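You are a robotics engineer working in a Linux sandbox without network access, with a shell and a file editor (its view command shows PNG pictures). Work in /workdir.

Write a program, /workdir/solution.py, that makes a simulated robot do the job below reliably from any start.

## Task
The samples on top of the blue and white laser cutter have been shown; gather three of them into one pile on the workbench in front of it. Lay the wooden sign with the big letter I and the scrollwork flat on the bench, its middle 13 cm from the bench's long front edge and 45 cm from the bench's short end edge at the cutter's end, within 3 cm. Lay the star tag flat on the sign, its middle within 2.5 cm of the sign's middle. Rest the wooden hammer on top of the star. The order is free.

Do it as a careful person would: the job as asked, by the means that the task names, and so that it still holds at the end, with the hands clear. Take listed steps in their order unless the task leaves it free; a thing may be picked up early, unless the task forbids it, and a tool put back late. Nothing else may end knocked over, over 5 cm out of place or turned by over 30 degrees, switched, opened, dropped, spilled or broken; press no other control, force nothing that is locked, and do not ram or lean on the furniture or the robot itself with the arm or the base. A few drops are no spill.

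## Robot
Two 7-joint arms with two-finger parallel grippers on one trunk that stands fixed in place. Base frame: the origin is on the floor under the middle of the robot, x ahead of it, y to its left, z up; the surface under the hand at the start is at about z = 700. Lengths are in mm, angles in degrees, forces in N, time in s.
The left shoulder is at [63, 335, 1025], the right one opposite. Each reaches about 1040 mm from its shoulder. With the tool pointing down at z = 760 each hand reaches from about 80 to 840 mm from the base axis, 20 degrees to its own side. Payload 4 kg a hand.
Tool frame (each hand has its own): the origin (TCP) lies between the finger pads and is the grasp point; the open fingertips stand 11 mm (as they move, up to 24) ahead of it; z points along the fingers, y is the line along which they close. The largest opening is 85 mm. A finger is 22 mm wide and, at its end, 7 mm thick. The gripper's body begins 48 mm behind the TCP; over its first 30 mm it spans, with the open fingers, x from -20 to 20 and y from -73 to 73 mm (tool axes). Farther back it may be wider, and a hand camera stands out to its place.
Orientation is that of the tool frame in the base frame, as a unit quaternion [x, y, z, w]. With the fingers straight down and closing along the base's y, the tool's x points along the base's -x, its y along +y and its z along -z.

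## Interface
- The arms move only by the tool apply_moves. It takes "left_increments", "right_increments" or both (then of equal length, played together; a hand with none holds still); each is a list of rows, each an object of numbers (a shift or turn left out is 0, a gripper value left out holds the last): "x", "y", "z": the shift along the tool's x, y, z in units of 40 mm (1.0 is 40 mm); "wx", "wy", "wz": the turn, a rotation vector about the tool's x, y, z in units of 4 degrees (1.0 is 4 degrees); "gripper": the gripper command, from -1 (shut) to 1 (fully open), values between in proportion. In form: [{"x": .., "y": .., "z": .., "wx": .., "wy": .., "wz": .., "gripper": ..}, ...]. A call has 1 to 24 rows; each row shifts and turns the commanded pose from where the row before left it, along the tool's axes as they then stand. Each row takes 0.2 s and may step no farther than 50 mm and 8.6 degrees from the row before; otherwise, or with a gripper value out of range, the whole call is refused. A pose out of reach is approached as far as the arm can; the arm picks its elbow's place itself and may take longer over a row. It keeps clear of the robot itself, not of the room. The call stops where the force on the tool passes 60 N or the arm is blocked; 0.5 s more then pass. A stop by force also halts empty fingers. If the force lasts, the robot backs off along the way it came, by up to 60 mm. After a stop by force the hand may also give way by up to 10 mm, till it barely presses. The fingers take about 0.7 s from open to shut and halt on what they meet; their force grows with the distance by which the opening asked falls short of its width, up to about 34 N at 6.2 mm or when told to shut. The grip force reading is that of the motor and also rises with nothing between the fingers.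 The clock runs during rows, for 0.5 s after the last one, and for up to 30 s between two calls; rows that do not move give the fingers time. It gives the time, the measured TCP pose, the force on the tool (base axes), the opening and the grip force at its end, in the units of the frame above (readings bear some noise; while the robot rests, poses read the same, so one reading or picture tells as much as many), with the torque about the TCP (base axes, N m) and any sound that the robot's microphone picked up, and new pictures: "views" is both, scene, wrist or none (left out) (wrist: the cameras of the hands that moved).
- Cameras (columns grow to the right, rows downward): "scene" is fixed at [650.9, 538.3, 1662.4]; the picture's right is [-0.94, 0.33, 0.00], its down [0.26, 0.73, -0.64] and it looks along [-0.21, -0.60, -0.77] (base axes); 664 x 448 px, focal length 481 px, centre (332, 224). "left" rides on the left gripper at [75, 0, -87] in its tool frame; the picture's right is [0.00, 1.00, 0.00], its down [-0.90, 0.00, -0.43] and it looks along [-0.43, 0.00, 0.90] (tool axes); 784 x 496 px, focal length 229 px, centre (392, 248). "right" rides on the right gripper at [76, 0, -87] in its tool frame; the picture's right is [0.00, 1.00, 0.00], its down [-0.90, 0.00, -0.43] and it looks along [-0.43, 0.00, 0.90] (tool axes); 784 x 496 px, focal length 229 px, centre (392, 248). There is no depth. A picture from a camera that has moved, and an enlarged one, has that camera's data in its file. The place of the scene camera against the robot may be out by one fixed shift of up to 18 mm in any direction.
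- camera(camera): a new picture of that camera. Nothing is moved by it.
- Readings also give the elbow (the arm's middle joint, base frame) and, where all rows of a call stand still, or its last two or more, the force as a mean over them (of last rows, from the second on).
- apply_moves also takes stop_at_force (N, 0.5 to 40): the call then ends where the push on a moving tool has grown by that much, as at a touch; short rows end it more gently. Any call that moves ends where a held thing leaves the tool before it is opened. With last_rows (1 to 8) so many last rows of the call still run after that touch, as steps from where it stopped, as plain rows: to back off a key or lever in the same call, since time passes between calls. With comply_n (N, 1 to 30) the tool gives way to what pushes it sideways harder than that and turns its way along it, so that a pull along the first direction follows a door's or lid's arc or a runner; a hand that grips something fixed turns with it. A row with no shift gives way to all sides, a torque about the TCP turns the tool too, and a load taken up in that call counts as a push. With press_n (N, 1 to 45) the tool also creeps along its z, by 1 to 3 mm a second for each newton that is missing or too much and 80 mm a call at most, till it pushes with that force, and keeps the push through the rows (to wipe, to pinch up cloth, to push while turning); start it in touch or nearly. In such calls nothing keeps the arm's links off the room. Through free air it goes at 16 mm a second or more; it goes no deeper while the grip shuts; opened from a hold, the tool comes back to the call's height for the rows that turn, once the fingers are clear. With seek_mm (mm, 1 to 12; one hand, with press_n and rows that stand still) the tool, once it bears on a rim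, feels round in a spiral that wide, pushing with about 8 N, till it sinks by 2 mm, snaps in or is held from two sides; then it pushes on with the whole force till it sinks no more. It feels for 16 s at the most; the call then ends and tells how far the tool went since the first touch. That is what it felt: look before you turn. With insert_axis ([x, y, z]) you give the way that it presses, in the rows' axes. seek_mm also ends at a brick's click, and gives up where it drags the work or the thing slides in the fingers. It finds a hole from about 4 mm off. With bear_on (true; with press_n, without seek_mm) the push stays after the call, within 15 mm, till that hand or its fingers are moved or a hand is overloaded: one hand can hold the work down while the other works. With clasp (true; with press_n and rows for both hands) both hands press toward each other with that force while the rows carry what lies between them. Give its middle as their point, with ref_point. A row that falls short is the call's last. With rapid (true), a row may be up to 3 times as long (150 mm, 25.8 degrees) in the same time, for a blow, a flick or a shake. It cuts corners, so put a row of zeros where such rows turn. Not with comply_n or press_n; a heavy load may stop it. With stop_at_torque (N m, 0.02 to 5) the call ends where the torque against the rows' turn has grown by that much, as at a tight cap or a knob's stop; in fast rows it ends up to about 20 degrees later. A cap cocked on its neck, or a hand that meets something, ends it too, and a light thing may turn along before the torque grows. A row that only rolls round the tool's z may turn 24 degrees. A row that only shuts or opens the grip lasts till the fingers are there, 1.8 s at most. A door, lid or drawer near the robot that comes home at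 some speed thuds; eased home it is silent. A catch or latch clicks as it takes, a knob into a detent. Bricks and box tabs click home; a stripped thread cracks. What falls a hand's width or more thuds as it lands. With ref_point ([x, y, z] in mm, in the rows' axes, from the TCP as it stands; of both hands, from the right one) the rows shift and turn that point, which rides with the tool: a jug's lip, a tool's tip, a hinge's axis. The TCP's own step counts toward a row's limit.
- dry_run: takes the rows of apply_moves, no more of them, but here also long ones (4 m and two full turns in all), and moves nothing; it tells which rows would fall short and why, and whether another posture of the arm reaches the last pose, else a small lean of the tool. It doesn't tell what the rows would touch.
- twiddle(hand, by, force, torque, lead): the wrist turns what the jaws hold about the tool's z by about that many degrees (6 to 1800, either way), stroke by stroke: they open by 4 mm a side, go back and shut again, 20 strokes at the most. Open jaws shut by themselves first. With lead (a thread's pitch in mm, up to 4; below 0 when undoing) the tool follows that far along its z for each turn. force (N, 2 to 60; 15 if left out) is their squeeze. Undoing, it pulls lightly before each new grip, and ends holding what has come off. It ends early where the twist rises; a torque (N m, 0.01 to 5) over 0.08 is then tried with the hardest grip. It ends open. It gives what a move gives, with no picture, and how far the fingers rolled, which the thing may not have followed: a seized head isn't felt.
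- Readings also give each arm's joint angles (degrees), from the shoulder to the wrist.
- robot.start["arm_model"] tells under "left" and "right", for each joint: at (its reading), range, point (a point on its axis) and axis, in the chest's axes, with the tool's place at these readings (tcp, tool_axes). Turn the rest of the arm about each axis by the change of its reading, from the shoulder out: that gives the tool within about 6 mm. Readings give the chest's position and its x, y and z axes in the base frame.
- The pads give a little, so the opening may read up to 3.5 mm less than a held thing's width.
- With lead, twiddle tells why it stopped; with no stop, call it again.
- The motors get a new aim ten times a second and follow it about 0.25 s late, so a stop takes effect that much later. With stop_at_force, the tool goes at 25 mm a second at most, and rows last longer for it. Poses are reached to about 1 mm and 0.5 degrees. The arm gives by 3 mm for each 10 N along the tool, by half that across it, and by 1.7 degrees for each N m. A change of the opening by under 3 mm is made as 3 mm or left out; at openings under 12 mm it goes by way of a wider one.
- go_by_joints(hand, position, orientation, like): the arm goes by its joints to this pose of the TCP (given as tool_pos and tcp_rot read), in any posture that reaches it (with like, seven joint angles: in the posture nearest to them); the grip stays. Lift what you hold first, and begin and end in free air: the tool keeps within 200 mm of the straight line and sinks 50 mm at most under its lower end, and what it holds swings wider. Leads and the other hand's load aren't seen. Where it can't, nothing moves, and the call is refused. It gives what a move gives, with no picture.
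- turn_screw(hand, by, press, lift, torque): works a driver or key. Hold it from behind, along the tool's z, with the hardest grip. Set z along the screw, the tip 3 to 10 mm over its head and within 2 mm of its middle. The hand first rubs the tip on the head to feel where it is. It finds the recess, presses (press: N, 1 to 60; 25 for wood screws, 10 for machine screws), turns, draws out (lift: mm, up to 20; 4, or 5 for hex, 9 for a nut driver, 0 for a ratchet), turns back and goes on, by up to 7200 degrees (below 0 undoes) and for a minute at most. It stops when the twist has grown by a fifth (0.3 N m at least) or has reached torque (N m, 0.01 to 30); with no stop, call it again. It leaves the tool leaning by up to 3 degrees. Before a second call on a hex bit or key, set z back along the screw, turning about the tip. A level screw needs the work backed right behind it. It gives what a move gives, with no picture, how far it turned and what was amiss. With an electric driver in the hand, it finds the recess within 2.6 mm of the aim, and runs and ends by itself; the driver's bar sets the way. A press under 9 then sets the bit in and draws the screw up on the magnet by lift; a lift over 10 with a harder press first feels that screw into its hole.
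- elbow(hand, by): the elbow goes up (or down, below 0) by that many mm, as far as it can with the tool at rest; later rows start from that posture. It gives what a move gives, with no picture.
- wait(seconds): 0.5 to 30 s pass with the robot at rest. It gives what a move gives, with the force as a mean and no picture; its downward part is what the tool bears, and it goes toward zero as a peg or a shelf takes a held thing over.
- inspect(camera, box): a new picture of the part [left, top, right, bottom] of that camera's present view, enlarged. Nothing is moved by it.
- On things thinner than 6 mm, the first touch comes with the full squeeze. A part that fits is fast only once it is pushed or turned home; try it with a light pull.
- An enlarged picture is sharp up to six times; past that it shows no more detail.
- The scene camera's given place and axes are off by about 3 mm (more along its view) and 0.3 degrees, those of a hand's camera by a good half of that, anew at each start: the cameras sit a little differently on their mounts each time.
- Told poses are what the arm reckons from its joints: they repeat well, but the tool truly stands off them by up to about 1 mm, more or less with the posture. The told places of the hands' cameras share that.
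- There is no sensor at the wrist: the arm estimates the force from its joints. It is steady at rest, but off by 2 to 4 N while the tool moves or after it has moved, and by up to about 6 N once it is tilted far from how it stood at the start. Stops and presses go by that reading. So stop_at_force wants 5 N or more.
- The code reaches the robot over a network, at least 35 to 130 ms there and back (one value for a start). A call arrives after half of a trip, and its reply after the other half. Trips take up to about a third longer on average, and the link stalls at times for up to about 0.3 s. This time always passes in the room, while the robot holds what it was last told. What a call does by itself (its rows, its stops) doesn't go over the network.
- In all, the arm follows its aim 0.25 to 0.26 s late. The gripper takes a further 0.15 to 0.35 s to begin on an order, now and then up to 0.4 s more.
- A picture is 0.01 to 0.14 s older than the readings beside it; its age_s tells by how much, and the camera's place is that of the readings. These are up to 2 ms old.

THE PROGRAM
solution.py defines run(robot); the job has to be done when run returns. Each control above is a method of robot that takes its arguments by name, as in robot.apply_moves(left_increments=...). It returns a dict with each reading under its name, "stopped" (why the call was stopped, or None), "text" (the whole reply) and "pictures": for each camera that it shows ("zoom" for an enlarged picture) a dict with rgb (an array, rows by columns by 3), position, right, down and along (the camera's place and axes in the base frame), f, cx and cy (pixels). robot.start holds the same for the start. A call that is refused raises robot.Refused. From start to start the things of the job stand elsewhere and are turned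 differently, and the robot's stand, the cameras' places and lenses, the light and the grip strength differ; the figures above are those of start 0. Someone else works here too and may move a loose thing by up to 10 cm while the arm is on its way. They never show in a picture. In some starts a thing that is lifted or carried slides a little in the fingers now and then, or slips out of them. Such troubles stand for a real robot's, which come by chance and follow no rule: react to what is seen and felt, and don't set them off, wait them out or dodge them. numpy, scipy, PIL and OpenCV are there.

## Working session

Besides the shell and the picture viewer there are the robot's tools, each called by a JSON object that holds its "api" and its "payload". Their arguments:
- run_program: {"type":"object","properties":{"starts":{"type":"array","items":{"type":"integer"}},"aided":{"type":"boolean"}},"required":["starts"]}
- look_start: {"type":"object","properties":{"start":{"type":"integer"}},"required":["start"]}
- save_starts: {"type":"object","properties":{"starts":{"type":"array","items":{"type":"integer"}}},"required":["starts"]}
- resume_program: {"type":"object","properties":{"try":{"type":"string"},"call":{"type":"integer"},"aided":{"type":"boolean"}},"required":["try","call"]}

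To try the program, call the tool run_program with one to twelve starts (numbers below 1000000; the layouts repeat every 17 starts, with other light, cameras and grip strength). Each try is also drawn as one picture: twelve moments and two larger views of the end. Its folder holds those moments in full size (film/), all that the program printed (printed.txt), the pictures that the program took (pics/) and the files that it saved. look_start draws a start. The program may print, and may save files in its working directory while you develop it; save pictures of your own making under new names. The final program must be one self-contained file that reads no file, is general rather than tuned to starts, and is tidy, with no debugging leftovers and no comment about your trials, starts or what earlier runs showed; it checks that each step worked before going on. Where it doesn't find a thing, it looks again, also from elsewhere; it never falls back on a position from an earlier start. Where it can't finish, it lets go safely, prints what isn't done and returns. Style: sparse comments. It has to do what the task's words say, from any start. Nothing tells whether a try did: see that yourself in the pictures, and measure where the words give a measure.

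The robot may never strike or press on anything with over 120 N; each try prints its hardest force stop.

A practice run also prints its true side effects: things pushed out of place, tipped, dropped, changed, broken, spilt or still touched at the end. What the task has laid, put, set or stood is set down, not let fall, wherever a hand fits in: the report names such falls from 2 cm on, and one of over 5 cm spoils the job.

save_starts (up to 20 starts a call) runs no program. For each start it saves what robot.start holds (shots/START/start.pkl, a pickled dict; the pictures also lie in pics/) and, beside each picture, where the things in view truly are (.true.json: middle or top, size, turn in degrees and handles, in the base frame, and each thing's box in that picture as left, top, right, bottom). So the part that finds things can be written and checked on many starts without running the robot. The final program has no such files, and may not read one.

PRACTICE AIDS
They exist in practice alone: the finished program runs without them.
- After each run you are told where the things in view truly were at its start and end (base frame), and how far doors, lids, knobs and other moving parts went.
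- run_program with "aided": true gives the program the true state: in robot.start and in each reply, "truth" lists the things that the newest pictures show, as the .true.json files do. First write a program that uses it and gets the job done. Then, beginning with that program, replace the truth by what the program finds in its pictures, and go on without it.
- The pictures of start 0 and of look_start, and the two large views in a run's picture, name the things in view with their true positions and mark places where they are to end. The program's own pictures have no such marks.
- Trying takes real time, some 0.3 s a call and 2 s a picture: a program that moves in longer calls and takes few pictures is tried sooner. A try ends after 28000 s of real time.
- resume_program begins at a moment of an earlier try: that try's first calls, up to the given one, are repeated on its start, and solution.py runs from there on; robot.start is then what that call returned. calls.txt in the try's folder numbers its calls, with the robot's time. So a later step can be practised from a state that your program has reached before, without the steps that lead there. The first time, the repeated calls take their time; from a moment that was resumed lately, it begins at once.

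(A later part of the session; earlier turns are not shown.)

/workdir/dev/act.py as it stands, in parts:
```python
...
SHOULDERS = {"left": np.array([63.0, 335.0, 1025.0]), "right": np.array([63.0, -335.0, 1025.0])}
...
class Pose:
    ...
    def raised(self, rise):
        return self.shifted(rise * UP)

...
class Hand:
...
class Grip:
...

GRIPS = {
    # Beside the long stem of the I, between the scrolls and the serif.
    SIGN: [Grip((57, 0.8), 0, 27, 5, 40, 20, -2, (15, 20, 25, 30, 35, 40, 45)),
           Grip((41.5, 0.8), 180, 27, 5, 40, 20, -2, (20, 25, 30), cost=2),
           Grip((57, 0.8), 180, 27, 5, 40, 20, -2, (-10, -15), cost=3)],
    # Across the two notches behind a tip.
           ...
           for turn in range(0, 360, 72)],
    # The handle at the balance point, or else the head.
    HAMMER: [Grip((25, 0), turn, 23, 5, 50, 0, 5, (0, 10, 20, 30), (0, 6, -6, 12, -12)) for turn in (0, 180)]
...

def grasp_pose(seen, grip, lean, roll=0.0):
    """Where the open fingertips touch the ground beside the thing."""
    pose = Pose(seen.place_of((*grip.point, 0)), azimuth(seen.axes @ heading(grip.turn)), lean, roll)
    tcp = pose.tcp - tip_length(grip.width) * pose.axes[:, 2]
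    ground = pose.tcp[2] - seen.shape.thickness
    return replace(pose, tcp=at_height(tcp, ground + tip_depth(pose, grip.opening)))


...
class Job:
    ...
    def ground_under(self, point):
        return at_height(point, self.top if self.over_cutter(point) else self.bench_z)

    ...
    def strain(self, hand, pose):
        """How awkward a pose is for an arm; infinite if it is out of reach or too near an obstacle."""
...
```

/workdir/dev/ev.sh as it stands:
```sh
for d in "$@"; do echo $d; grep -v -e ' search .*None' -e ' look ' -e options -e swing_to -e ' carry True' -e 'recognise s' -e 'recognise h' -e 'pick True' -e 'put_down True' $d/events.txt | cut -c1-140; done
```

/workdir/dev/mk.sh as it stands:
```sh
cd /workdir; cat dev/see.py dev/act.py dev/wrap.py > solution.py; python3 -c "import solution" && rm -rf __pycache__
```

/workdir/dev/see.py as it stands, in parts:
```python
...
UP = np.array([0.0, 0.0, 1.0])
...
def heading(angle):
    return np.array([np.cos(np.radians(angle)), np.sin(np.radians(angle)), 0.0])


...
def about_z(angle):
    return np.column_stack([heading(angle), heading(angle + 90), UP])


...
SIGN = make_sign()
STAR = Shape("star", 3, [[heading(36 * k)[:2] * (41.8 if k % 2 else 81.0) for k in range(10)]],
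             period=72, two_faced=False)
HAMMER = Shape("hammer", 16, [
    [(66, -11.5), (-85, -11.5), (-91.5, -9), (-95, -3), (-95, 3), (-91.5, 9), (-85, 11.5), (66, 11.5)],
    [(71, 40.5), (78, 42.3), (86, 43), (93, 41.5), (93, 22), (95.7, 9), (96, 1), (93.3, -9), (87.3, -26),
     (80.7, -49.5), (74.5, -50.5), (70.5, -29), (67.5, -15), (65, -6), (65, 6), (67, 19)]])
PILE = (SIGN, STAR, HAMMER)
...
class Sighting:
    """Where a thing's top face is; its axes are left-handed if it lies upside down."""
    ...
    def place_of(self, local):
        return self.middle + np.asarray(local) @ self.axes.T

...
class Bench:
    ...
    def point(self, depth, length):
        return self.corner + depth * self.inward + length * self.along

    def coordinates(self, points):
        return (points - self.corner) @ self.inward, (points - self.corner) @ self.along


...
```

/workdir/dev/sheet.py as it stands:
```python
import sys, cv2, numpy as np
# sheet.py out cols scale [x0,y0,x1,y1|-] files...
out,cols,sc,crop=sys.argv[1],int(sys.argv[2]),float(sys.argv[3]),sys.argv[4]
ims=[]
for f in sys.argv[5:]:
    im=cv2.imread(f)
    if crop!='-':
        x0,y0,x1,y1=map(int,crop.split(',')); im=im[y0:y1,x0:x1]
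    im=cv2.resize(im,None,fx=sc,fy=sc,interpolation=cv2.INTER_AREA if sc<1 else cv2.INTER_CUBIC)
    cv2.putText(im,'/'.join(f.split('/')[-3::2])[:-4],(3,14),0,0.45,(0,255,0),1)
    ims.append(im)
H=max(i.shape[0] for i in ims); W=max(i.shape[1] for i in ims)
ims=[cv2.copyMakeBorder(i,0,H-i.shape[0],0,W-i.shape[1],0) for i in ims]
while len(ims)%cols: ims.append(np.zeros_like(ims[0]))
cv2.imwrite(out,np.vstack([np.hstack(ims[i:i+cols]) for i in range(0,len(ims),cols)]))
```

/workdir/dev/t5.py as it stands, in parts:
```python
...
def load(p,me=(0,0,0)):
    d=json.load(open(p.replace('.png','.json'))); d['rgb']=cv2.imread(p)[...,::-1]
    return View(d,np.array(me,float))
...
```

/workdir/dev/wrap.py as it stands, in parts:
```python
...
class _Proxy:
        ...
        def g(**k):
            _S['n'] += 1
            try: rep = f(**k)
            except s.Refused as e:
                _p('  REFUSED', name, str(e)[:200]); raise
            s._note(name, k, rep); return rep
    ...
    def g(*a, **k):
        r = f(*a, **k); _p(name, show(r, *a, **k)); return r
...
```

```bash
cd /workdir && sh dev/ev.sh runs/017_start35 runs/017_start37 runs/017_start46; grep -c 'recognise None' runs/017*/events.txt
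```

```text
runs/017_start35
  8  22.2 measure_room top 955.0 goal [411.9  94.3 705. ] front 344 bare 232 mounts [array([-0.7, -1. ,  3.6]), array([0.4, 0.6, 2.2])]
  8  22.2 search hammer: hammer [772.9 285.2 971.1] yaw -15.2 f1 q 0.70/1.00
  8  22.2 search hammer: hammer [772.7 277.9 971.1] yaw -15.2 f1 q 0.74/1.00
  8  22.2 search star: star [ 692.  -217.5  957.7] yaw 66.3 f1 q 0.80/1.00
  8  22.2 search sign: sign [766.4  51.7 957.1] yaw 0.0 f1 q 0.83/1.00
  8  22.2 search sign: sign [766.5  48.  956.6] yaw -0.1 f1 q 0.78/1.00
  9  22.2 plan sign left turn 0 lean 35 roll 0 pickyaw 0 placeyaw 36 target [411.9  94.3 708. ] away [-0.2  1. ]
 22  48.3   STOP stopped in row 5 (left hand): the held thing left the tool; the commanded pose is now the measured one
 22  48.3 carry False p [ 706.4   79.4 1025.9] w 20.4 g 0.0 F [1.1 0.5 0.9]
 28  55.5 search sign: sign [721.2  62.6 956.7] yaw 10.6 f1 q 0.66/1.00
 29  55.5 plan sign left turn 0 lean 30 roll 0 pickyaw 11 placeyaw 24 target [411.9  94.3 708. ] away [-0.1  0.9]
 42  79.1   STOP stopped in row 21 (left hand): the held thing left the tool; the commanded pose is now the measured one
 42  79.1 carry False p [452.9 113.8 759.9] w 19.6 g 0.0 F [0.  1.6 2.3]
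 48  87.3 search sign: sign [403.2  81.6 706.7] yaw 36.9 f1 q 0.77/1.00
 49  87.3 plan sign left turn 0 lean 15 roll 0 pickyaw 37 placeyaw -24 target [ 411.6 -135.7  708. ] away [-0.9 -0.5]
 52  93.2 recognise None sign
 55  96.7 search sign: sign [395.1 139.9 706.4] yaw 38.0 f1 q 0.72/1.00
 56  96.7 plan sign left turn 0 lean 15 roll 0 pickyaw 38 placeyaw -24 target [ 411.6 -135.7  708. ] away [-1.   0.1]
 69 117.9   STOP stopped in row 12 (left hand): the held thing left the tool; the commanded pose is now the measured one
 69 117.9 carry False p [ 454.  -116.1  778.2] w 19.6 g 0.5 F [0.6 2.3 0.5]
 75 126.0 search sign: sign [398.2 -63.6 706.5] yaw -6.4 f1 q 0.76/0.99
 76 126.0 plan sign left turn 0 lean 15 roll 0 pickyaw -6 placeyaw -12 target [411.9  94.3 708. ] away [-0.3  1. ]
101 165.9 plan star right turn 288 lean 30 roll 0 pickyaw -6 placeyaw 60 target [410.   92.6 711. ] away [-0.8 -0.6]
127 207.9 plan hammer left turn 0 lean 20 roll 0 pickyaw -15 placeyaw 24 target [395.7  84.5 727. ] away [-0.1  0.1]
runs/017_start37
  8  22.5 measure_room top 949.0 goal [313.7 150.2 699. ] front 346 bare 232 mounts [array([2.1, 0.5, 0.8]), array([ 0.6, -0.6,  5.2])]
  8  22.5 search hammer: hammer [618.5 315.4 965.3] yaw 104.9 f1 q 0.75/1.00
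  8  22.5 search hammer: hammer [617.7 318.5 965.1] yaw 104.4 f1 q 0.79/1.00
  8  22.5 search star: star [ 595.2 -171.9  951.8] yaw 66.2 f1 q 0.77/1.00
  8  22.5 search sign: sign [670.1  99.  952.4] yaw 0.0 f1 q 0.84/1.00
  8  22.5 search sign: sign [669.9  98.2 952.8] yaw 0.2 f1 q 0.76/1.00
  9  22.5 plan sign left turn 0 lean 20 roll 0 pickyaw 0 placeyaw 60 target [313.7 150.2 702. ] away [-0.  1.]
 22  48.0   STOP stopped in row 5 (left hand): the held thing left the tool; the commanded pose is now the measured one
 22  48.0 carry False p [ 604.7  140.  1024.9] w 19.6 g 0.1 F [-0.8  0.1  1.3]
 28  54.3 search sign: sign [613.4 108.8 952.5] yaw 14.1 f1 q 0.74/1.00
 31  60.1 plan sign right turn 0 lean 25 roll 0 pickyaw 14 placeyaw 36 target [313.7 150.2 702. ] away [-0.2  0.2]
 43  80.0   STOP stopped in row 5 (right hand): the held thing left the tool; the commanded pose is now the measured one
 43  80.0 carry False p [ 656.6  122.4 1015.3] w 19.6 g 0.1 F [-1.4  0.8 -1. ]
 49  85.8 search sign: sign [611.8 109.1 952.5] yaw 14.8 f1 q 0.64/1.00
 50  85.8 plan sign right turn 0 lean 25 roll 0 pickyaw 15 placeyaw 36 target [313.7 150.2 702. ] away [-0.2  0.4]
 63 107.8   STOP stopped in row 17 (right hand): the held thing left the tool; the commanded pose is now the measured one
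 63 107.8 carry False p [386.2 177.5 837.1] w 19.6 g 0.1 F [-0.2  1.   0.2]
 69 113.9 search sign: sign [345.7 105.8 702.7] yaw 58.0 f1 q 0.67/0.99
 70 113.9 plan sign right turn 0 lean 25 roll 0 pickyaw 58 placeyaw 60 target [313.8 380.2 702. ] away [ 0.3 -1. ]
 82 131.4   STOP stopped in row 5 (right hand): the held thing left the tool; the commanded pose is now the measured one
 82 131.4 carry False p [371.7 141.1 775. ] w 19.6 g 0.1 F [-1.  -1.   1.4]
 88 137.6 search sign: sign [351.2 102.1 702.8] yaw 60.0 f1 q 0.69/1.00
 89 137.6 plan sign right turn 0 lean 15 roll 0 pickyaw 60 placeyaw 60 target [313.7 150.2 702. ] away [ 0.4 -0.9]
112 167.5 plan star right turn 288 lean 30 roll 0 pickyaw -6 placeyaw 84 target [315.1 148.5 705. ] away [-0.8 -0.5]
126 192.8   STOP stopped in row 2 (right hand): the held thing left the tool; the commanded pose is now the measured one
126 192.8 carry False p [313.4 131.7 735.1] w 73.2 g 0.1 F [-3.3  0.9  3. ]
132 199.1 search star: star [310.7 141.6 702. ] yaw 13.0 f1 q 0.73/1.00
133 199.1 plan star right turn 72 lean 30 roll 0 pickyaw 85 placeyaw 96 target [313.8 380.2 702. ] away [-0.8  0.6]
158 229.7 plan star right turn 72 lean 30 roll 0 pickyaw 96 placeyaw 96 target [315.1 148.5 705. ] away [-1.   0.1]
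161 234.5 recognise None star
167 240.3 search star: star [318.2 460.9 701.8] yaw 26.1 f1 q 0.92/0.86
168 240.3 plan star right turn 72 lean 30 roll 0 pickyaw 98 placeyaw 96 target [315.1 148.5 705. ] away [-0.4  0.9]
194 279.8 plan hammer left turn 180 lean 10 roll 0 pickyaw -76 placeyaw 96 target [313.  162.4 721. ] away [-0.3  0.8]
runs/017_start46
  8  21.0 measure_room top 952.0 goal [313.3  93.9 702. ] front 342 bare 231 mounts [array([ 0.2, -0.2,  3.6]), array([-1.6, -1.3, -0.7])]
  8  21.0 search hammer: hammer [750.7 283.9 968. ] yaw -13.6 f1 q 0.77/0.83
  8  21.0 search star: star [ 594.1 -220.1  955.1] yaw -5.1 f1 q 0.74/1.00
  8  21.0 search sign: sign [655.2  85.2 954.7] yaw 0.1 f1 q 0.79/1.00
  8  21.0 search sign: sign [654.1  83.4 954.3] yaw 0.0 f1 q 0.78/1.00
  9  21.0 plan sign left turn 0 lean 15 roll 0 pickyaw 0 placeyaw 60 target [313.3  93.9 705. ] away [0.1 0.9]
 32  62.2 plan star left turn 288 lean 30 roll 0 pickyaw -77 placeyaw -120 target [317.  89. 708.] away [-0.8 -0.6]
 57 101.9 plan hammer left turn 0 lean 20 roll 0 pickyaw -14 placeyaw 60 target [312.5  79.8 724. ] away [-0. -0.]
 69 122.8   STOP stopped in row 5 (left hand): the held thing left the tool; the commanded pose is now the measured one
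 69 122.8 carry False p [ 769.5  284.5 1022. ] w 0.0 g 33.9 F [-0.2  2.4 -0.1]
 75 129.2 search hammer: hammer [751.2 286.8 968.3] yaw -12.0 f1 q 0.58/1.00
 76 129.2 plan hammer left turn 0 lean 20 roll 0 pickyaw -12 placeyaw 60 target [312.5  79.8 724. ] away [0.3 0.1]
 89 148.1   STOP stopped in row 5 (left hand): the held thing left the tool; the commanded pose is now the measured one
 89 148.1 carry False p [ 670.1  234.  1025.5] w 0.0 g 34.6 F [3.1 0.2 3.6]
 95 154.3 search hammer: hammer [702.2 262.9 967.9] yaw 0.3 f-1 q 0.76/0.72
 96 154.3 plan hammer left turn 0 lean 10 roll 0 pickyaw 0 placeyaw 60 target [312.5  79.8 724. ] away [-0. -0.]
runs/017_start35/events.txt:1
runs/017_start36/events.txt:0
runs/017_start37/events.txt:1
runs/017_start38/events.txt:0
runs/017_start39/events.txt:1
runs/017_start40/events.txt:1
runs/017_start41/events.txt:1
runs/017_start42/events.txt:0
runs/017_start43/events.txt:0
runs/017_start44/events.txt:0
runs/017_start45/events.txt:0
runs/017_start46/events.txt:0
```

View /workdir/runs/017_start37/film.png

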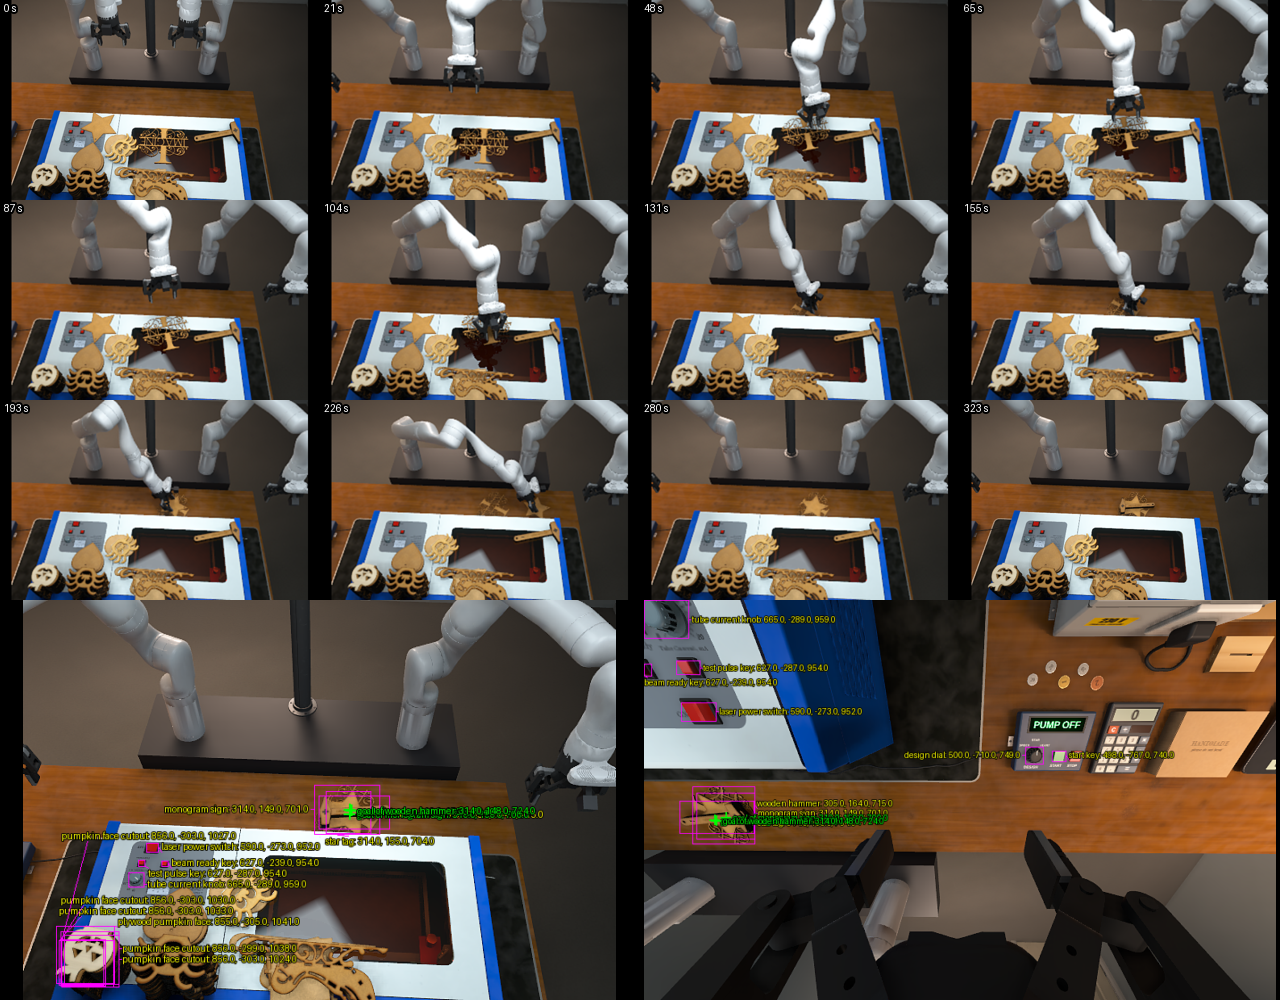

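```bash
cd /workdir && cat dev/t3.py | head -60; cat dev/see.py dev/act.py > dev/prog.py
```

```text
import sys; sys.path.insert(0,'dev')
from t2 import *
sign=Sighting(SIGN,np.array([362.8,92.6,703.7]),about_z(25.5)); star=Sighting(STAR,np.array([361.2,97.5,706.2]),about_z(72.5)); ham=Sighting(HAMMER,np.array([350.8,89.9,722.1]),about_z(36.5))
for n in ('198_left','203_right','206_right','209_right','232_left'):
    v=View(geo.load(f'runs/008_start0/pics/{n}.png'),cal(0,n[4:]))
    for s,cov in ((ham,[]),(star,[ham]),(sign,[star,ham])):
        r=refine(v,refine(v,s,cov),cov); d=detect(v,s.shape,s.middle,s.base,30,cov)
        bad=[refine(v,refine(v,replace(s,middle=s.middle+sh,axes=about_z(s.yaw+a)),cov),cov).quality for sh,a in (((25,0,0),0),((0,30,0),10),((0,0,0),36),((-20,20,0),90),((0,100,0),0),((0,0,0),180))]
        print(n,s.shape.name,'%.2f/%.2f'%(r.quality,r.shown),r.middle.round(1),'det %.2f'%d.quality,d.middle.round(1),round(d.yaw),'bad',np.round(bad,2))
```

```bash
cd /workdir && cat > dev/t6.py <<'E'
# offline: where does the planner have any finite pick pose?
import sys; sys.path.insert(0,'dev')
import prog
from prog import *
def mkhand(side):
    h=Hand.__new__(Hand); h.side=side; h.shoulder=SHOULDERS[side]; return h
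def mkjob(gx,gy):
    j=Job.__new__(Job); j.hands=[mkhand(s) for s in SHOULDERS]; j.top=952.; j.known={}
    j.bench=Bench(np.array([gx-130,gy+450,702.]),heading(0),heading(-90),345,232); return j
def ok(j,seen):
    j.known={SIGN:Sighting(SIGN,j.goal+3*UP,about_z(0)),STAR:Sighting(STAR,j.goal+6*UP,about_z(0)),seen.shape:seen}
    if seen.shape is not HAMMER: j.known[seen.shape]=seen
    return any(np.isfinite(j.strain(h,grasp_pose(seen,g,l).raised(35))) for g in GRIPS[seen.shape] for l in g.leans for h in j.hands)
if __name__=='__main__':
  for gx in (312,362,412):
    j=mkjob(gx,98)
    for shape in PILE:
        print(gx,shape.name,end=': ')
        for depth in (40,80,130,180,220,250,280,310,380,430,500,560,620,680):
            r=[]
            for dl in (-300,-150,0,150,300):
                p=j.ground_under(j.bench.point(depth,450+dl))+shape.thickness*UP
                for yaw in range(0,shape.period,shape.period//12):
                    s=Sighting(shape,p,about_z(yaw))
                    d=j.bench.coordinates(s.place_of(shape.rim))[0]
                    if depth<345 and d.max()>365: continue
                    r.append(ok(j,s))
            print('%d:%s'%(depth,'%d'%(100*np.mean(r)) if r else '-'),end=' ')
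        print()
E
time python3 dev/t6.py
```

```text
312 sign: 40:28 80:71 130:93 180:98 220:98 250:98 280:20 310:- 380:100 430:100 500:100 560:91 620:71 680:43 
312 star: 40:0 80:95 130:100 180:100 220:100 250:100 280:100 310:- 380:100 430:100 500:100 560:100 620:100 680:96 
312 hammer: 40:48 80:83 130:98 180:100 220:100 250:98 280:100 310:65 380:100 430:100 500:100 560:100 620:96 680:71 
362 sign: 40:90 80:93 130:98 180:100 220:100 250:98 280:25 310:- 380:100 430:100 500:96 560:76 620:45 680:15 
362 star: 40:98 80:100 130:100 180:100 220:100 250:100 280:100 310:- 380:100 430:100 500:100 560:100 620:98 680:43 
362 hammer: 40:95 80:98 130:100 180:100 220:100 250:98 280:100 310:75 380:100 430:100 500:100 560:98 620:80 680:41 
412 sign: 40:96 80:98 130:100 180:100 220:100 250:100 280:25 310:- 380:100 430:100 500:80 560:48 620:23 680:0 
412 star: 40:100 80:100 130:100 180:100 220:100 250:100 280:100 310:- 380:100 430:100 500:100 560:100 620:61 680:0 
412 hammer: 40:98 80:100 130:100 180:100 220:100 250:100 280:100 310:75 380:100 430:100 500:100 560:83 620:51 680:11 
real	0m5.192s
user	0m5.217s
sys	0m0.078s
```

```bash
cd /workdir && cat > dev/t7.py <<'E'
import sys; sys.path.insert(0,'dev')
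from t6 import *
for gx in (312,362,412):
  for gy in (48,148):
    j=mkjob(gx,gy)
    for shape,depths,dys,yaws in ((HAMMER,(520,550,580,610),(100,230),range(0,360,15)),(SIGN,(489,520,550,580),(-130,-50,50),(-30,-15,0,15,30)),(STAR,(421,480,520),(-420,-320),range(0,72,12))):
        for depth in depths:
            bad=[(dy,yaw) for dy in dys for yaw in yaws if not ok(j,Sighting(shape,j.ground_under(j.bench.point(depth,450-dy))+shape.thickness*UP,about_z(yaw)))]
            if bad: print(gx,gy,shape.name,depth,{dy:[y for d,y in bad if d==dy] for dy in dys})
E
python3 dev/t7.py
python3 - <<'E'
import glob,json
rows={}
for f in glob.glob('/workdir/shots/*/pics/000_scene.true.json')+glob.glob('/workdir/shots/*/*scene*.true.json'):
    t=json.load(open(f)); t=t['things'] if isinstance(t,dict) else t
    d={x['name']:x for x in t}
    n=int(f.split('/')[3])
    if n<17 and 'wooden hammer' in d:
        print(n,[(k[:6],d[k].get('centre'),d[k].get('yaw')) for k in ('monogram sign','wooden hammer') if k in d])
E
```

```text
362 48 hammer 580 {100: [30, 300], 230: []}
362 48 hammer 610 {100: [15, 30, 285, 300, 315], 230: [300, 315]}
362 148 hammer 610 {100: [300, 315], 230: [45, 315]}
412 48 hammer 550 {100: [30, 285, 300], 230: []}
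412 48 hammer 580 {100: [0, 15, 30, 285, 300, 315, 330, 345], 230: [30, 45, 300, 315, 330]}
412 48 hammer 610 {100: [0, 15, 30, 45, 195, 270, 285, 300, 315, 330, 345], 230: [0, 15, 30, 45, 285, 300, 315, 330, 345]}
412 48 sign 550 {-130: [-30], -50: [], 50: [30]}
412 48 sign 580 {-130: [-30, -15], -50: [0], 50: [30]}
412 148 hammer 550 {100: [300], 230: [315]}
412 148 hammer 580 {100: [30, 45, 300, 315, 330], 230: [30, 45, 300, 315, 330]}
412 148 hammer 610 {100: [0, 15, 30, 45, 285, 300, 315, 330, 345], 230: [0, 15, 30, 45, 60, 300, 315, 330, 345]}
412 148 sign 550 {-130: [], -50: [30], 50: []}
412 148 sign 580 {-130: [0, 15, 30], -50: [30], 50: []}
3 [('monogr', [669.0, 99.0, 951.0], -90.0), ('wooden', [626.0, 317.0, 959.0], 105.0)]
8 [('monogr', [719.0, 49.0, 951.0], -90.0), ('wooden', [708.0, 252.0, 959.0], 56.0)]
5 [('monogr', [719.0, 49.0, 951.0], -90.0), ('wooden', [740.0, 255.0, 959.0], -103.0)]
9 [('monogr', [769.0, 49.0, 951.0], -90.0), ('wooden', [726.0, 198.0, 959.0], 164.0)]
2 [('monogr', [669.0, -1.0, 951.0], -90.0), ('wooden', [640.0, 188.0, 959.0], 11.0)]
11 [('monogr', [669.0, 99.0, 951.0], -90.0), ('wooden', [656.0, 321.0, 959.0], -130.0)]
13 [('monogr', [719.0, 99.0, 951.0], -90.0), ('wooden', [672.0, 301.0, 959.0], -44.0)]
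6 [('monogr', [719.0, 99.0, 951.0], -90.0), ('wooden', [706.0, 308.0, 959.0], -46.0)]
14 [('monogr', [769.0, -1.0, 951.0], -90.0), ('wooden', [740.0, 185.0, 959.0], -159.0)]
7 [('monogr', [719.0, 49.0, 951.0], -90.0), ('wooden', [676.0, 260.0, 959.0], 91.0)]
0 [('monogr', [719.0, 49.0, 951.0], -90.0), ('wooden', [700.0, 221.0, 959.0], 29.0)]
10 [('monogr', [719.0, 99.0, 951.0], -90.0), ('wooden', [789.0, 339.0, 959.0], 20.0)]
15 [('monogr', [722.0, 126.0, 951.0], -90.0), ('wooden', [858.0, 319.0, 959.0], 162.0)]
12 [('monogr', [656.0, 87.0, 951.0], -90.0), ('wooden', [752.0, 285.0, 959.0], -13.0)]
16 [('monogr', [719.0, 49.0, 951.0], -90.0), ('wooden', [652.0, 224.0, 959.0], 165.0)]
4 [('monogr', [719.0, 49.0, 951.0], -90.0), ('wooden', [657.0, 253.0, 959.0], 39.0)]
1 [('monogr', [769.0, 49.0, 951.0], -90.0), ('wooden', [775.0, 279.0, 959.0], -15.0)]
```

```bash
cd /workdir && python3 - <<'E'
s=open('dev/act.py').read()
old=s[s.index("    # The handle at the balance point, or else the head."):s.index("}\n\n\ndef grasp_pose")]
new='''    # The handle at the balance point, or else its end or the head.
    HAMMER: [Grip((25, 0), turn, 23, 5, 50, 0, 5, (0, 10, 20, 30), ROLLS) for turn in (0, 180)]
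    + [Grip((-60, 0), 0, 23, 5, 50, 0, 5, (10, 20, 30, 40), ROLLS, cost=6)]
    + [Grip((81, 30), turn, 23, 6, 50, 0, 5, (10, 20, 30, 40), cost=5) for turn in (90, 270)],
'''
s=s.replace(old,new).replace("GRIPS = {\n","ROLLS = (0, 6, -6, 12, -12)\nGRIPS = {\n")
open('dev/act.py','w').write(s)
E
cat dev/see.py dev/act.py > dev/prog.py; python3 dev/t7.py | grep hammer; python3 dev/t6.py | grep hammer
cat > dev/exp5.py <<'E'

# only the handle's end grip, hammer only
GRIPS[HAMMER] = [replace(GRIPS[HAMMER][2], leans=(40, 30, 20) )]
E
sh dev/mk.sh; cat dev/exp5.py >> solution.py
```

```text
362 48 hammer 610 {100: [285], 230: []}
412 48 hammer 550 {100: [285], 230: []}
412 48 hammer 580 {100: [285], 230: []}
412 48 hammer 610 {100: [45, 195, 270, 285, 300], 230: [285, 300]}
412 148 hammer 580 {100: [], 230: [300]}
412 148 hammer 610 {100: [45, 285, 300], 230: [60, 300]}
312 hammer: 40:83 80:93 130:98 180:100 220:100 250:98 280:100 310:65 380:100 430:100 500:100 560:100 620:100 680:98 
362 hammer: 40:96 80:98 130:100 180:100 220:100 250:100 280:100 310:75 380:100 430:100 500:100 560:100 620:100 680:66 
412 hammer: 40:98 80:100 130:100 180:100 220:100 250:100 280:100 310:75 380:100 430:100 500:100 560:100 620:76 680:28 
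```

{"api": "run_program", "payload": {"starts": [1,6,10,12], "aided": true}}

```text
start 1: the program ran to its end; ended at 153 s after 85 calls; force stops 0; side effects: none; picture: runs/018_start1/film.png
truly, at the start (base frame, mm): monogram sign middle [769.0, 49.0, 951.0], turned -90.0 degrees; bench front top [410.0, -620.0, 700.0], turned -90.0 degrees; star tag middle [701.0, -224.0, 951.0], turned -90.0 degrees; wooden hammer middle [775.0, 279.0, 959.0], turned -15.0 degrees
truly, at the end (base frame, mm): monogram sign middle [406.0, 87.0, 701.0], turned -50.0 degrees; bench front top [410.0, -620.0, 700.0], turned -90.0 degrees; star tag middle [409.0, 90.0, 704.0], turned -24.0 degrees; wooden hammer middle [408.0, 102.0, 715.0], turned -119.0 degrees; laser power switch middle [690.0, -323.0, 952.0], turned to 11.0 degrees (shut -11.0, open 11.0); test pulse key middle [727.0, -337.0, 954.0], slid to -0.0 (shut 0.0, open 3.0); tube current knob middle [765.0, -339.0, 959.0], turned to 81.0 degrees (shut 0.0, open 270.0); beam ready key middle [727.0, -289.0, 954.0], slid to -0.0 (shut 0.0, open 3.0); design dial middle [600.0, -760.0, 749.0], turned to 50.0 degrees (shut 0.0, open 100.0); console lead middle [567.0, -385.0, 703.0]; start key middle [598.0, -817.0, 740.0], slid to -0.0 (shut 0.0, open 3.0)
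truly, parts that move: laser power switch turns from -11 (shut) to 11 (open) degrees: 11 at the start, 11 to 11 on the way, 11 at the end; test pulse key slides from 0 (shut) to 3 (open) mm: -0 at the start, -0 to -0 on the way, -0 at the end; tube current knob turns from 0 (shut) to 270 (open) degrees: 81 at the start, 81 to 81 on the way, 81 at the end; beam ready key slides from 0 (shut) to 3 (open) mm: -0 at the start, -0 to -0 on the way, -0 at the end; design dial turns from 0 (shut) to 100 (open) degrees: 50 at the start, 50 to 50 on the way, 50 at the end; start key slides from 0 (shut) to 3 (open) mm: -0 at the start, -0 to -0 on the way, -0 at the end; laser lid turns from 0 (shut) to 100 (open) degrees: -0 at the start, -0 to -0 on the way, -0 at the end
The pile is complete.

start 6: the program ran to its end; ended at 166 s after 95 calls; force stops 0; side effects: none; picture: runs/018_start6/film.png
truly, at the start (base frame, mm): monogram sign middle [719.0, 99.0, 951.0], turned -90.0 degrees; bench front top [360.0, -570.0, 700.0], turned -90.0 degrees; star tag middle [651.0, -174.0, 951.0], turned -90.0 degrees; wooden hammer middle [706.0, 308.0, 959.0], turned -46.0 degrees; laser power switch middle [640.0, -273.0, 952.0], turned to 11.0 degrees (shut -11.0, open 11.0); beam ready key middle [677.0, -239.0, 954.0], slid to -0.0 (shut 0.0, open 3.0); pumpkin tag middle [740.0, -75.0, 951.0], turned -90.0 degrees; test pulse key middle [677.0, -287.0, 954.0], slid to -0.0 (shut 0.0, open 3.0); spider cutout middle [748.0, -59.0, 957.0], turned -36.0 degrees; spider cutout middle [747.0, -63.0, 954.0], turned -38.0 degrees; tube current knob middle [715.0, -289.0, 959.0], turned to 81.0 degrees (shut 0.0, open 270.0); laser lid middle [722.0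, 153.0, 945.0], turned to -0.0 degrees (shut 0.0, open 100.0); heart tag middle [787.0, -192.0, 960.0], turned -90.0 degrees; heart tag middle [789.0, -186.0, 957.0], turned -87.0 degrees; heart tag middle [789.0, -186.0, 954.0], turned -87.0 degrees; heart tag middle [790.0, -186.0, 951.0], turned -87.0 degrees
truly, at the end (base frame, mm): monogram sign middle [362.0, 141.0, 701.0], turned -28.0 degrees; bench front top [360.0, -570.0, 700.0], turned -90.0 degrees; star tag middle [363.0, 132.0, 704.0], turned -132.0 degrees; wooden hammer middle [359.0, 125.0, 715.0], turned 60.0 degrees; laser power switch middle [640.0, -273.0, 952.0], turned to 11.0 degrees (shut -11.0, open 11.0); test pulse key middle [677.0, -287.0, 954.0], slid to -0.0 (shut 0.0, open 3.0); tube current knob middle [715.0, -289.0, 959.0], turned to 81.0 degrees (shut 0.0, open 270.0); beam ready key middle [677.0, -239.0, 954.0], slid to -0.0 (shut 0.0, open 3.0); design dial middle [550.0, -710.0, 749.0], turned to 50.0 degrees (shut 0.0, open 100.0); start key middle [548.0, -767.0, 740.0], slid to -0.0 (shut 0.0, open 3.0); stop key middle [548.0, -805.0, 740.0], slid to -0.0 (shut 0.0, open 3.0); console lead middle [517.0, -335.0, 703.0]; coin middle [700.0, -695.0, 701.0], turned -90.0 degrees
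truly, parts that move: laser power switch turns from -11 (shut) to 11 (open) degrees: 11 at the start, 11 to 11 on the way, 11 at the end; beam ready key slides from 0 (shut) to 3 (open) mm: -0 at the start, -0 to -0 on the way, -0 at the end; test pulse key slides from 0 (shut) to 3 (open) mm: -0 at the start, -0 to -0 on the way, -0 at the end; tube current knob turns from 0 (shut) to 270 (open) degrees: 81 at the start, 81 to 81 on the way, 81 at the end; laser lid turns from 0 (shut) to 100 (open) degrees: -0 at the start, -0 to -0 on the way, -0 at the end; design dial turns from 0 (shut) to 100 (open) degrees: 50 at the start, 50 to 50 on the way, 50 at the end; start key slides from 0 (shut) to 3 (open) mm: -0 at the start, -0 to -0 on the way, -0 at the end; stop key slides from 0 (shut) to 3 (open) mm: -0 at the start, -0 to -0 on the way, -0 at the end
The pile is complete.

start 10: the program ran to its end; ended at 242 s after 144 calls; force stops 0; side effects: none; picture: runs/018_start10/film.png
truly, at the start (base frame, mm): monogram sign middle [719.0, 99.0, 951.0], turned -90.0 degrees; bench front top [360.0, -570.0, 700.0], turned -90.0 degrees; star tag middle [651.0, -174.0, 951.0], turned -90.0 degrees; wooden hammer middle [789.0, 339.0, 959.0], turned 20.0 degrees; laser power switch middle [640.0, -273.0, 952.0], turned to 11.0 degrees (shut -11.0, open 11.0); beam ready key middle [677.0, -239.0, 954.0], slid to -0.0 (shut 0.0, open 3.0); pumpkin tag middle [740.0, -75.0, 951.0], turned -90.0 degrees; spider cutout middle [748.0, -59.0, 957.0], turned -36.0 degrees; spider cutout middle [747.0, -63.0, 954.0], turned -38.0 degrees; test pulse key middle [677.0, -287.0, 954.0], slid to -0.0 (shut 0.0, open 3.0); tube current knob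 middle [715.0, -289.0, 959.0], turned to 81.0 degrees (shut 0.0, open 270.0); heart tag middle [787.0, -192.0, 960.0], turned -90.0 degrees; heart tag middle [789.0, -186.0, 957.0], turned -87.0 degrees; heart tag middle [789.0, -186.0, 954.0], turned -87.0 degrees; heart tag middle [790.0, -186.0, 951.0], turned -87.0 degrees; laser lid middle [722.0, 153.0, 945.0], turned to -0.0 degrees (shut 0.0, open 100.0)
truly, at the end (base frame, mm): monogram sign middle [362.0, 140.0, 701.0], turned -27.0 degrees; bench front top [360.0, -570.0, 700.0], turned -90.0 degrees; star tag middle [358.0, 144.0, 704.0], turned -110.0 degrees; wooden hammer middle [362.0, 124.0, 715.0], turned 59.0 degrees; laser power switch middle [640.0, -273.0, 952.0], turned to 11.0 degrees (shut -11.0, open 11.0); test pulse key middle [677.0, -287.0, 954.0], slid to -0.0 (shut 0.0, open 3.0); tube current knob middle [715.0, -289.0, 959.0], turned to 81.0 degrees (shut 0.0, open 270.0); design dial middle [550.0, -710.0, 749.0], turned to 50.0 degrees (shut 0.0, open 100.0); white string middle [539.0, 447.0, 701.0]; start key middle [548.0, -767.0, 740.0], slid to -0.0 (shut 0.0, open 3.0); stop key middle [548.0, -805.0, 740.0], slid to -0.0 (shut 0.0, open 3.0); console lead middle [518.0, -338.0, 703.0]; pump switch middle [802.0, -771.0, 839.0], turned to -11.0 degrees (shut -11.0, open 11.0); coin middle [700.0, -695.0, 701.0], turned -90.0 degrees
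truly, parts that move: laser power switch turns from -11 (shut) to 11 (open) degrees: 11 at the start, 11 to 11 on the way, 11 at the end; beam ready key slides from 0 (shut) to 3 (open) mm: -0 at the start, -0 to -0 on the way, -0 at the end; test pulse key slides from 0 (shut) to 3 (open) mm: -0 at the start, -0 to -0 on the way, -0 at the end; tube current knob turns from 0 (shut) to 270 (open) degrees: 81 at the start, 81 to 81 on the way, 81 at the end; laser lid turns from 0 (shut) to 100 (open) degrees: -0 at the start, -0 to -0 on the way, -0 at the end; design dial turns from 0 (shut) to 100 (open) degrees: 50 at the start, 50 to 50 on the way, 50 at the end; start key slides from 0 (shut) to 3 (open) mm: -0 at the start, -0 to -0 on the way, -0 at the end; stop key slides from 0 (shut) to 3 (open) mm: -0 at the start, -0 to -0 on the way, -0 at the end
The pile is complete.

start 12: the program ran to its end; ended at 195 s after 115 calls; force stops 0; side effects: none; picture: runs/018_start12/film.png
truly, at the start (base frame, mm): monogram sign middle [656.0, 87.0, 951.0], turned -90.0 degrees; bench front top [310.0, -620.0, 700.0], turned -90.0 degrees; star tag middle [601.0, -224.0, 951.0], turned -90.0 degrees; wooden hammer middle [752.0, 285.0, 959.0], turned -13.0 degrees; laser power switch middle [590.0, -323.0, 952.0], turned to 11.0 degrees (shut -11.0, open 11.0); beam ready key middle [627.0, -289.0, 954.0], slid to -0.0 (shut 0.0, open 3.0); pumpkin tag middle [690.0, -125.0, 951.0], turned -90.0 degrees; spider cutout middle [698.0, -109.0, 957.0], turned -36.0 degrees; spider cutout middle [697.0, -113.0, 954.0], turned -38.0 degrees; test pulse key middle [627.0, -337.0, 954.0], slid to -0.0 (shut 0.0, open 3.0); tube current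 knob middle [665.0, -339.0, 959.0], turned to 81.0 degrees (shut 0.0, open 270.0); heart tag middle [737.0, -242.0, 960.0], turned -90.0 degrees; heart tag middle [739.0, -236.0, 957.0], turned -87.0 degrees; heart tag middle [739.0, -236.0, 954.0], turned -87.0 degrees; heart tag middle [740.0, -236.0, 951.0], turned -87.0 degrees; laser lid middle [672.0, 103.0, 945.0], turned to -0.0 degrees (shut 0.0, open 100.0)
truly, at the end (base frame, mm): monogram sign middle [315.0, 95.0, 701.0], turned -29.0 degrees; bench front top [310.0, -620.0, 700.0], turned -90.0 degrees; star tag middle [318.0, 90.0, 704.0], turned -132.0 degrees; wooden hammer middle [313.0, 114.0, 715.0], turned -108.0 degrees; laser power switch middle [590.0, -323.0, 952.0], turned to 11.0 degrees (shut -11.0, open 11.0); test pulse key middle [627.0, -337.0, 954.0], slid to -0.0 (shut 0.0, open 3.0); tube current knob middle [665.0, -339.0, 959.0], turned to 81.0 degrees (shut 0.0, open 270.0); beam ready key middle [627.0, -289.0, 954.0], slid to -0.0 (shut 0.0, open 3.0); design dial middle [500.0, -760.0, 749.0], turned to 50.0 degrees (shut 0.0, open 100.0); heart tag middle [737.0, -242.0, 960.0], turned -90.0 degrees; white string middle [489.0, 397.0, 701.0]; heart tag middle [739.0, -236.0, 957.0], turned -87.0 degrees; console lead middle [467.0, -385.0, 703.0]; start key middle [498.0, -817.0, 740.0], slid to -0.0 (shut 0.0, open 3.0); coin middle [650.0, -745.0, 701.0], turned -90.0 degrees
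truly, parts that move: laser power switch turns from -11 (shut) to 11 (open) degrees: 11 at the start, 11 to 11 on the way, 11 at the end; beam ready key slides from 0 (shut) to 3 (open) mm: -0 at the start, -0 to -0 on the way, -0 at the end; test pulse key slides from 0 (shut) to 3 (open) mm: -0 at the start, -0 to -0 on the way, -0 at the end; tube current knob turns from 0 (shut) to 270 (open) degrees: 81 at the start, 81 to 81 on the way, 81 at the end; laser lid turns from 0 (shut) to 100 (open) degrees: -0 at the start, -0 to -0 on the way, -0 at the end; design dial turns from 0 (shut) to 100 (open) degrees: 50 at the start, 50 to 50 on the way, 50 at the end; start key slides from 0 (shut) to 3 (open) mm: -0 at the start, -0 to -0 on the way, -0 at the end
The pile is complete.
```

```bash
cd /workdir && for s in 1 6 10 12; do echo == $s; grep -A12 'plan hammer' runs/018_start$s/events.txt | grep -v -e options -e swing | cut -c1-150 | head -14; done; sh dev/ev.sh runs/018_start10 | tail -22
```

```text
== 1
 60 108.0 plan hammer left turn 0 lean 30 roll 0 pickyaw -15 placeyaw -120 target [411.8  96.3 722. ] away [-0.5  0.7]
 63 114.7 recognise hammer [777.9 285.9 966.1] yaw -14.8 f1 q 0.64/1.00 T [775.0, 279.0, 959.0] -15.0 0 d [ 0.1 -0.7 -0.3]
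 70 124.8 pick True p [707.8 304.2 976.9] w 23.5 g 32.5 F [ 1.4  1.7 -1.9] off [-0.3 -0.2  3.9]
 74 134.1 carry True p [446.4 158.2 754.7] w 23.5 g 32.5 F [ 0.8 -0.1 -1.9]
 77 139.1 put_down True p [448.1 159.2 734.9] w 23.5 g 32.7 F [ 1.4 -0.3 -0.3] off [ 0.5  0.2 -2. ]
 83 146.5 look [412.  96. 700.] left yaw -90 lean 10
 83 146.5 recognise hammer [413.5  98.4 722.5] yaw -119.8 f1 q 0.78/0.91 T [408.0, 102.0, 715.0] -119.0 0 d [1.8 2.1 0.5]
 83 146.5 recognise star [404.4  84.4 705.5] yaw 60.2 f1 q 0.83/1.00 T [409.0, 90.0, 704.0] -24.0 0 d [ 0.1  1.1 -0.3]
 83 146.5 recognise sign [406.7  87.  703.6] yaw 39.8 f1 q 0.70/0.93 T [406.0, 87.0, 701.0] -50.0 0 d [ 0.   1.6 -0.1]
== 6
 57 103.3 plan hammer left turn 0 lean 20 roll 0 pickyaw -47 placeyaw 60 target [351.8 126.9 727. ] away [0.1 0.4]
 60 110.8 recognise None hammer
 63 113.5 look [709. 312. 955.] left yaw -45 lean 10
 63 113.5 search hammer: None
 66 116.8 look [720. 392. 955.] left yaw -30 lean 10
 66 116.8 search hammer: None
 69 121.3 look [720. 142. 955.] left yaw -30 lean 10
 69 121.3 search hammer: hammer [704.  256.5 970.8] yaw -48.2 f1 q 0.81/0.91 T [701.0, 253.0, 959.0] -47.0 0
 70 121.3 plan hammer left turn 0 lean 20 roll 0 pickyaw -48 placeyaw 60 target [351.8 126.9 727. ] away [-0.1 -0.2]
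 73 128.1 recognise hammer [704.1 259.4 970.5] yaw -48.3 f1 q 0.68/1.00 T [701.0, 253.0, 959.0] -47.0 0 d [ 0.2  2.9 -0.3]
 80 137.9 pick True p [658.9 310.7 978.2] w 23.5 g 37.4 F [ 0.2 -0.1  1.7] off [0.2 0.3 0.1]
 84 147.2 carry True p [316.6  68.5 760. ] w 23.5 g 37.2 F [0.6 0.6 2.4]
 87 152.7 put_down True p [317.7  67.9 735.1] w 23.5 g 36.6 F [0.3 0.2 4. ] off [ 0.4  0.  -6.6]
 93 159.3 look [352. 127. 705.] left yaw 60 lean 10
== 10
118 193.8 plan hammer left turn 0 lean 30 roll 0 pickyaw 20 placeyaw 58 target [358.1 131.5 721. ] away [-0. -0.]
122 204.3 recognise hammer [789.8 347.3 965.9] yaw 19.9 f1 q 0.72/1.00 T [789.0, 339.0, 959.0] 20.0 0 d [-0.6  1.   0.7]
129 213.8 pick True p [721.7 322.9 978.7] w 23.8 g 25.8 F [-0.4 -0.9  1.9] off [-0.2  0.1  4.6]
133 222.9 carry True p [320.5  69.7 754.8] w 23.8 g 25.8 F [ 1.4 -2.2  2.7]
136 227.6 put_down True p [319.6  69.5 735.4] w 23.8 g 25.8 F [ 0.5 -1.6  2.1] off [-0.6 -0.6 -0.5]
142 234.7 look [358. 132. 699.] left yaw 60 lean 10
142 234.7 recognise hammer [356.7 128.2 721.8] yaw 58.2 f1 q 0.63/0.87 T [362.0, 124.0, 715.0] 59.0 0 d [-1.4 -3.3  0.8]
142 234.7 recognise star [365.5 144.7 703.9] yaw -49.1 f1 q 0.89/1.00 T [358.0, 144.0, 704.0] -110.0 180 d [-0.5  0.4 -0.7]
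142 234.7 recognise sign [362.8 139.9 703. ] yaw 63.4 f1 q 0.74/1.00 T [362.0, 140.0, 701.0] -27.0 0 d [-0.5 -0.   0.4]
== 12
 64 113.7 plan hammer left turn 0 lean 40 roll 0 pickyaw -14 placeyaw -109 target [320.7 112.2 724. ] away [-0. -0.]
 67 122.7 recognise hammer [753.1 291.8 967.7] yaw -14.2 f1 q 0.70/1.00 T [752.0, 285.0, 959.0] -13.0 0 d [-2.   4.7 -0.7]
 74 132.8 pick True p [679.6 311.4 978.8] w 23.6 g 35.6 F [ 2.1  0.6 -0.8] off [-0.2  1.   4.5]
 76 135.1   STOP stopped in row 5 (left hand): the held thing left the tool; the commanded pose is now the measured one
 76 135.1 carry False p [ 679.1  310.  1024.7] w 0.0 g 28.3 F [ 1.1 -0.1 -0.9]
 82 142.2 look [679. 310. 952.] left yaw -15 lean 10
 82 142.2 search hammer: None
 85 145.2 look [677. 342. 952.] left yaw -15 lean 10
 85 145.2 search hammer: None
 88 149.6 look [675.  93. 952.] left yaw -15 lean 10
--
 89 149.6 plan hammer left turn 0 lean 40 roll 0 pickyaw -14 placeyaw -109 target [320.7 112.2 724. ] away [-0. -0.]
 92 155.5 recognise hammer [751.2 292.2 968.4] yaw -14.0 f1 q 0.73/1.00 T [749.0, 284.0, 959.0] -13.0 0 d [ 0.5  4.  -0.1]
 99 165.7 pick True p [677.5 309.9 978.6] w 23.6 g 35.6 F [ 0.4 -0.2 -0.6] off [-0.3 -0.6  2.7]
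runs/018_start10
  8  22.5 measure_room top 949.0 goal [361.3 145.7 699. ] front 346 bare 232 mounts [array([ 0.6, -1.3,  2.4]), array([-0.6, -2.9,  2.6])]
  8  22.5 search hammer: hammer [789.  347.  965.3] yaw 19.7 f1 q 0.65/0.85 T [789.0, 339.0, 959.0] 20.0 0
  8  22.5 search hammer: hammer [790.4 346.3 965.1] yaw 20.3 f1 q 0.81/1.00 T [789.0, 339.0, 959.0] 20.0 0
  8  22.5 search star: star [ 647.3 -169.1  952.1] yaw -5.1 f1 q 0.75/1.00 T [651.0, -174.0, 951.0] -90.0 0
  8  22.5 search sign: sign [721.2 100.1 952.1] yaw 0.1 f1 q 0.77/1.00 T [719.0, 99.0, 951.0] -90.0 0
  8  22.5 search sign: sign [721.   99.3 952.4] yaw 0.2 f1 q 0.68/1.00 T [719.0, 99.0, 951.0] -90.0 0
  9  22.5 plan sign left turn 0 lean 25 roll 0 pickyaw 0 placeyaw 60 target [361.3 145.7 702. ] away [-0.  1.]
 20  43.7   STOP stopped in row 2 (left hand): the held thing left the tool; the commanded pose is now the measured one
 20  43.7 carry False p [767.8 105.8 979.5] w 19.1 g 0.1 F [ 1.4 -1.1  1. ]
 26  50.6 search sign: sign [719.  103.6 952.7] yaw 0.9 f1 q 0.68/1.00 T [717.0, 103.0, 951.0] -89.0 0
 27  50.6 plan sign left turn 0 lean 25 roll 0 pickyaw 1 placeyaw 60 target [361.3 145.7 702. ] away [-0.1  1. ]
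 40  70.7   STOP stopped in row 5 (left hand): the held thing left the tool; the commanded pose is now the measured one
 40  70.7 carry False p [ 664.8  136.7 1024.4] w 20.5 g 0.0 F [ 2.6 -2.6  4.1]
 46  77.6 search sign: sign [678.7 111.6 952.3] yaw 12.1 f1 q 0.70/1.00 T [678.0, 111.0, 951.0] -78.0 0
 47  77.6 plan sign left turn 0 lean 20 roll 0 pickyaw 12 placeyaw 60 target [361.3 145.7 702. ] away [-0.1  0.2]
 70 113.1 plan star left turn 288 lean 30 roll 0 pickyaw -77 placeyaw -120 target [362.9 140.3 705. ] away [-0.8 -0.5]
 84 137.1   STOP stopped in row 4 (left hand): the held thing left the tool; the commanded pose is now the measured one
 84 137.1 carry False p [ 577.4  -80.  1013.5] w 74.2 g 0.0 F [ 0.7  1.7 -0.2]
 90 146.3 search star: star [ 479.2 -310.2  701.9] yaw 36.9 f1 q 0.86/1.00 T [476.0, -315.0, 705.0] -23.0 178
 91 146.3 plan star left turn 288 lean 30 roll 0 pickyaw -35 placeyaw -120 target [362.9 140.3 705. ] away [ 0.8 -0.5]
118 193.8 plan hammer left turn 0 lean 30 roll 0 pickyaw 20 placeyaw 58 target [358.1 131.5 721. ] away [-0. -0.]
```

```bash
cd /workdir && ls runs/018_start12/pics runs/018_start6/pics | grep png | tr '\n' ' '; python3 dev/sheet.py view/a.png 2 1 - runs/018_start12/pics/08[1-5]_left.png runs/018_start6/pics/06[2-6]_left.png
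```

```text
000_left.png 000_right.png 000_scene.png 007_left.png 011_left.png 016_left.png 020_left.png 025_left.png 049_left.png 055_left.png 079_left.png 085_left.png 103_left.png 106_left.png 109_left.png 114_left.png 138_left.png 000_left.png 000_right.png 000_scene.png 007_left.png 011_left.png 016_left.png 041_left.png 047_left.png 072_left.png 077_left.png 080_left.png 084_left.png 087_left.png 092_left.png 116_left.png [ WARN:0@0.023] global loadsave.cpp:275 findDecoder imread_('runs/018_start6/pics/06[2-6]_left.png'): can't open/read file: check file path/integrity
Traceback (most recent call last):
  File "/workdir/dev/sheet.py", line 9, in <module>
    im=cv2.resize(im,None,fx=sc,fy=sc,interpolation=cv2.INTER_AREA if sc<1 else cv2.INTER_CUBIC)
cv2.error: OpenCV(4.12.0) /io/opencv/modules/imgproc/src/resize.cpp:4208: error: (-215:Assertion failed) !ssize.empty() in function 'resize'
```

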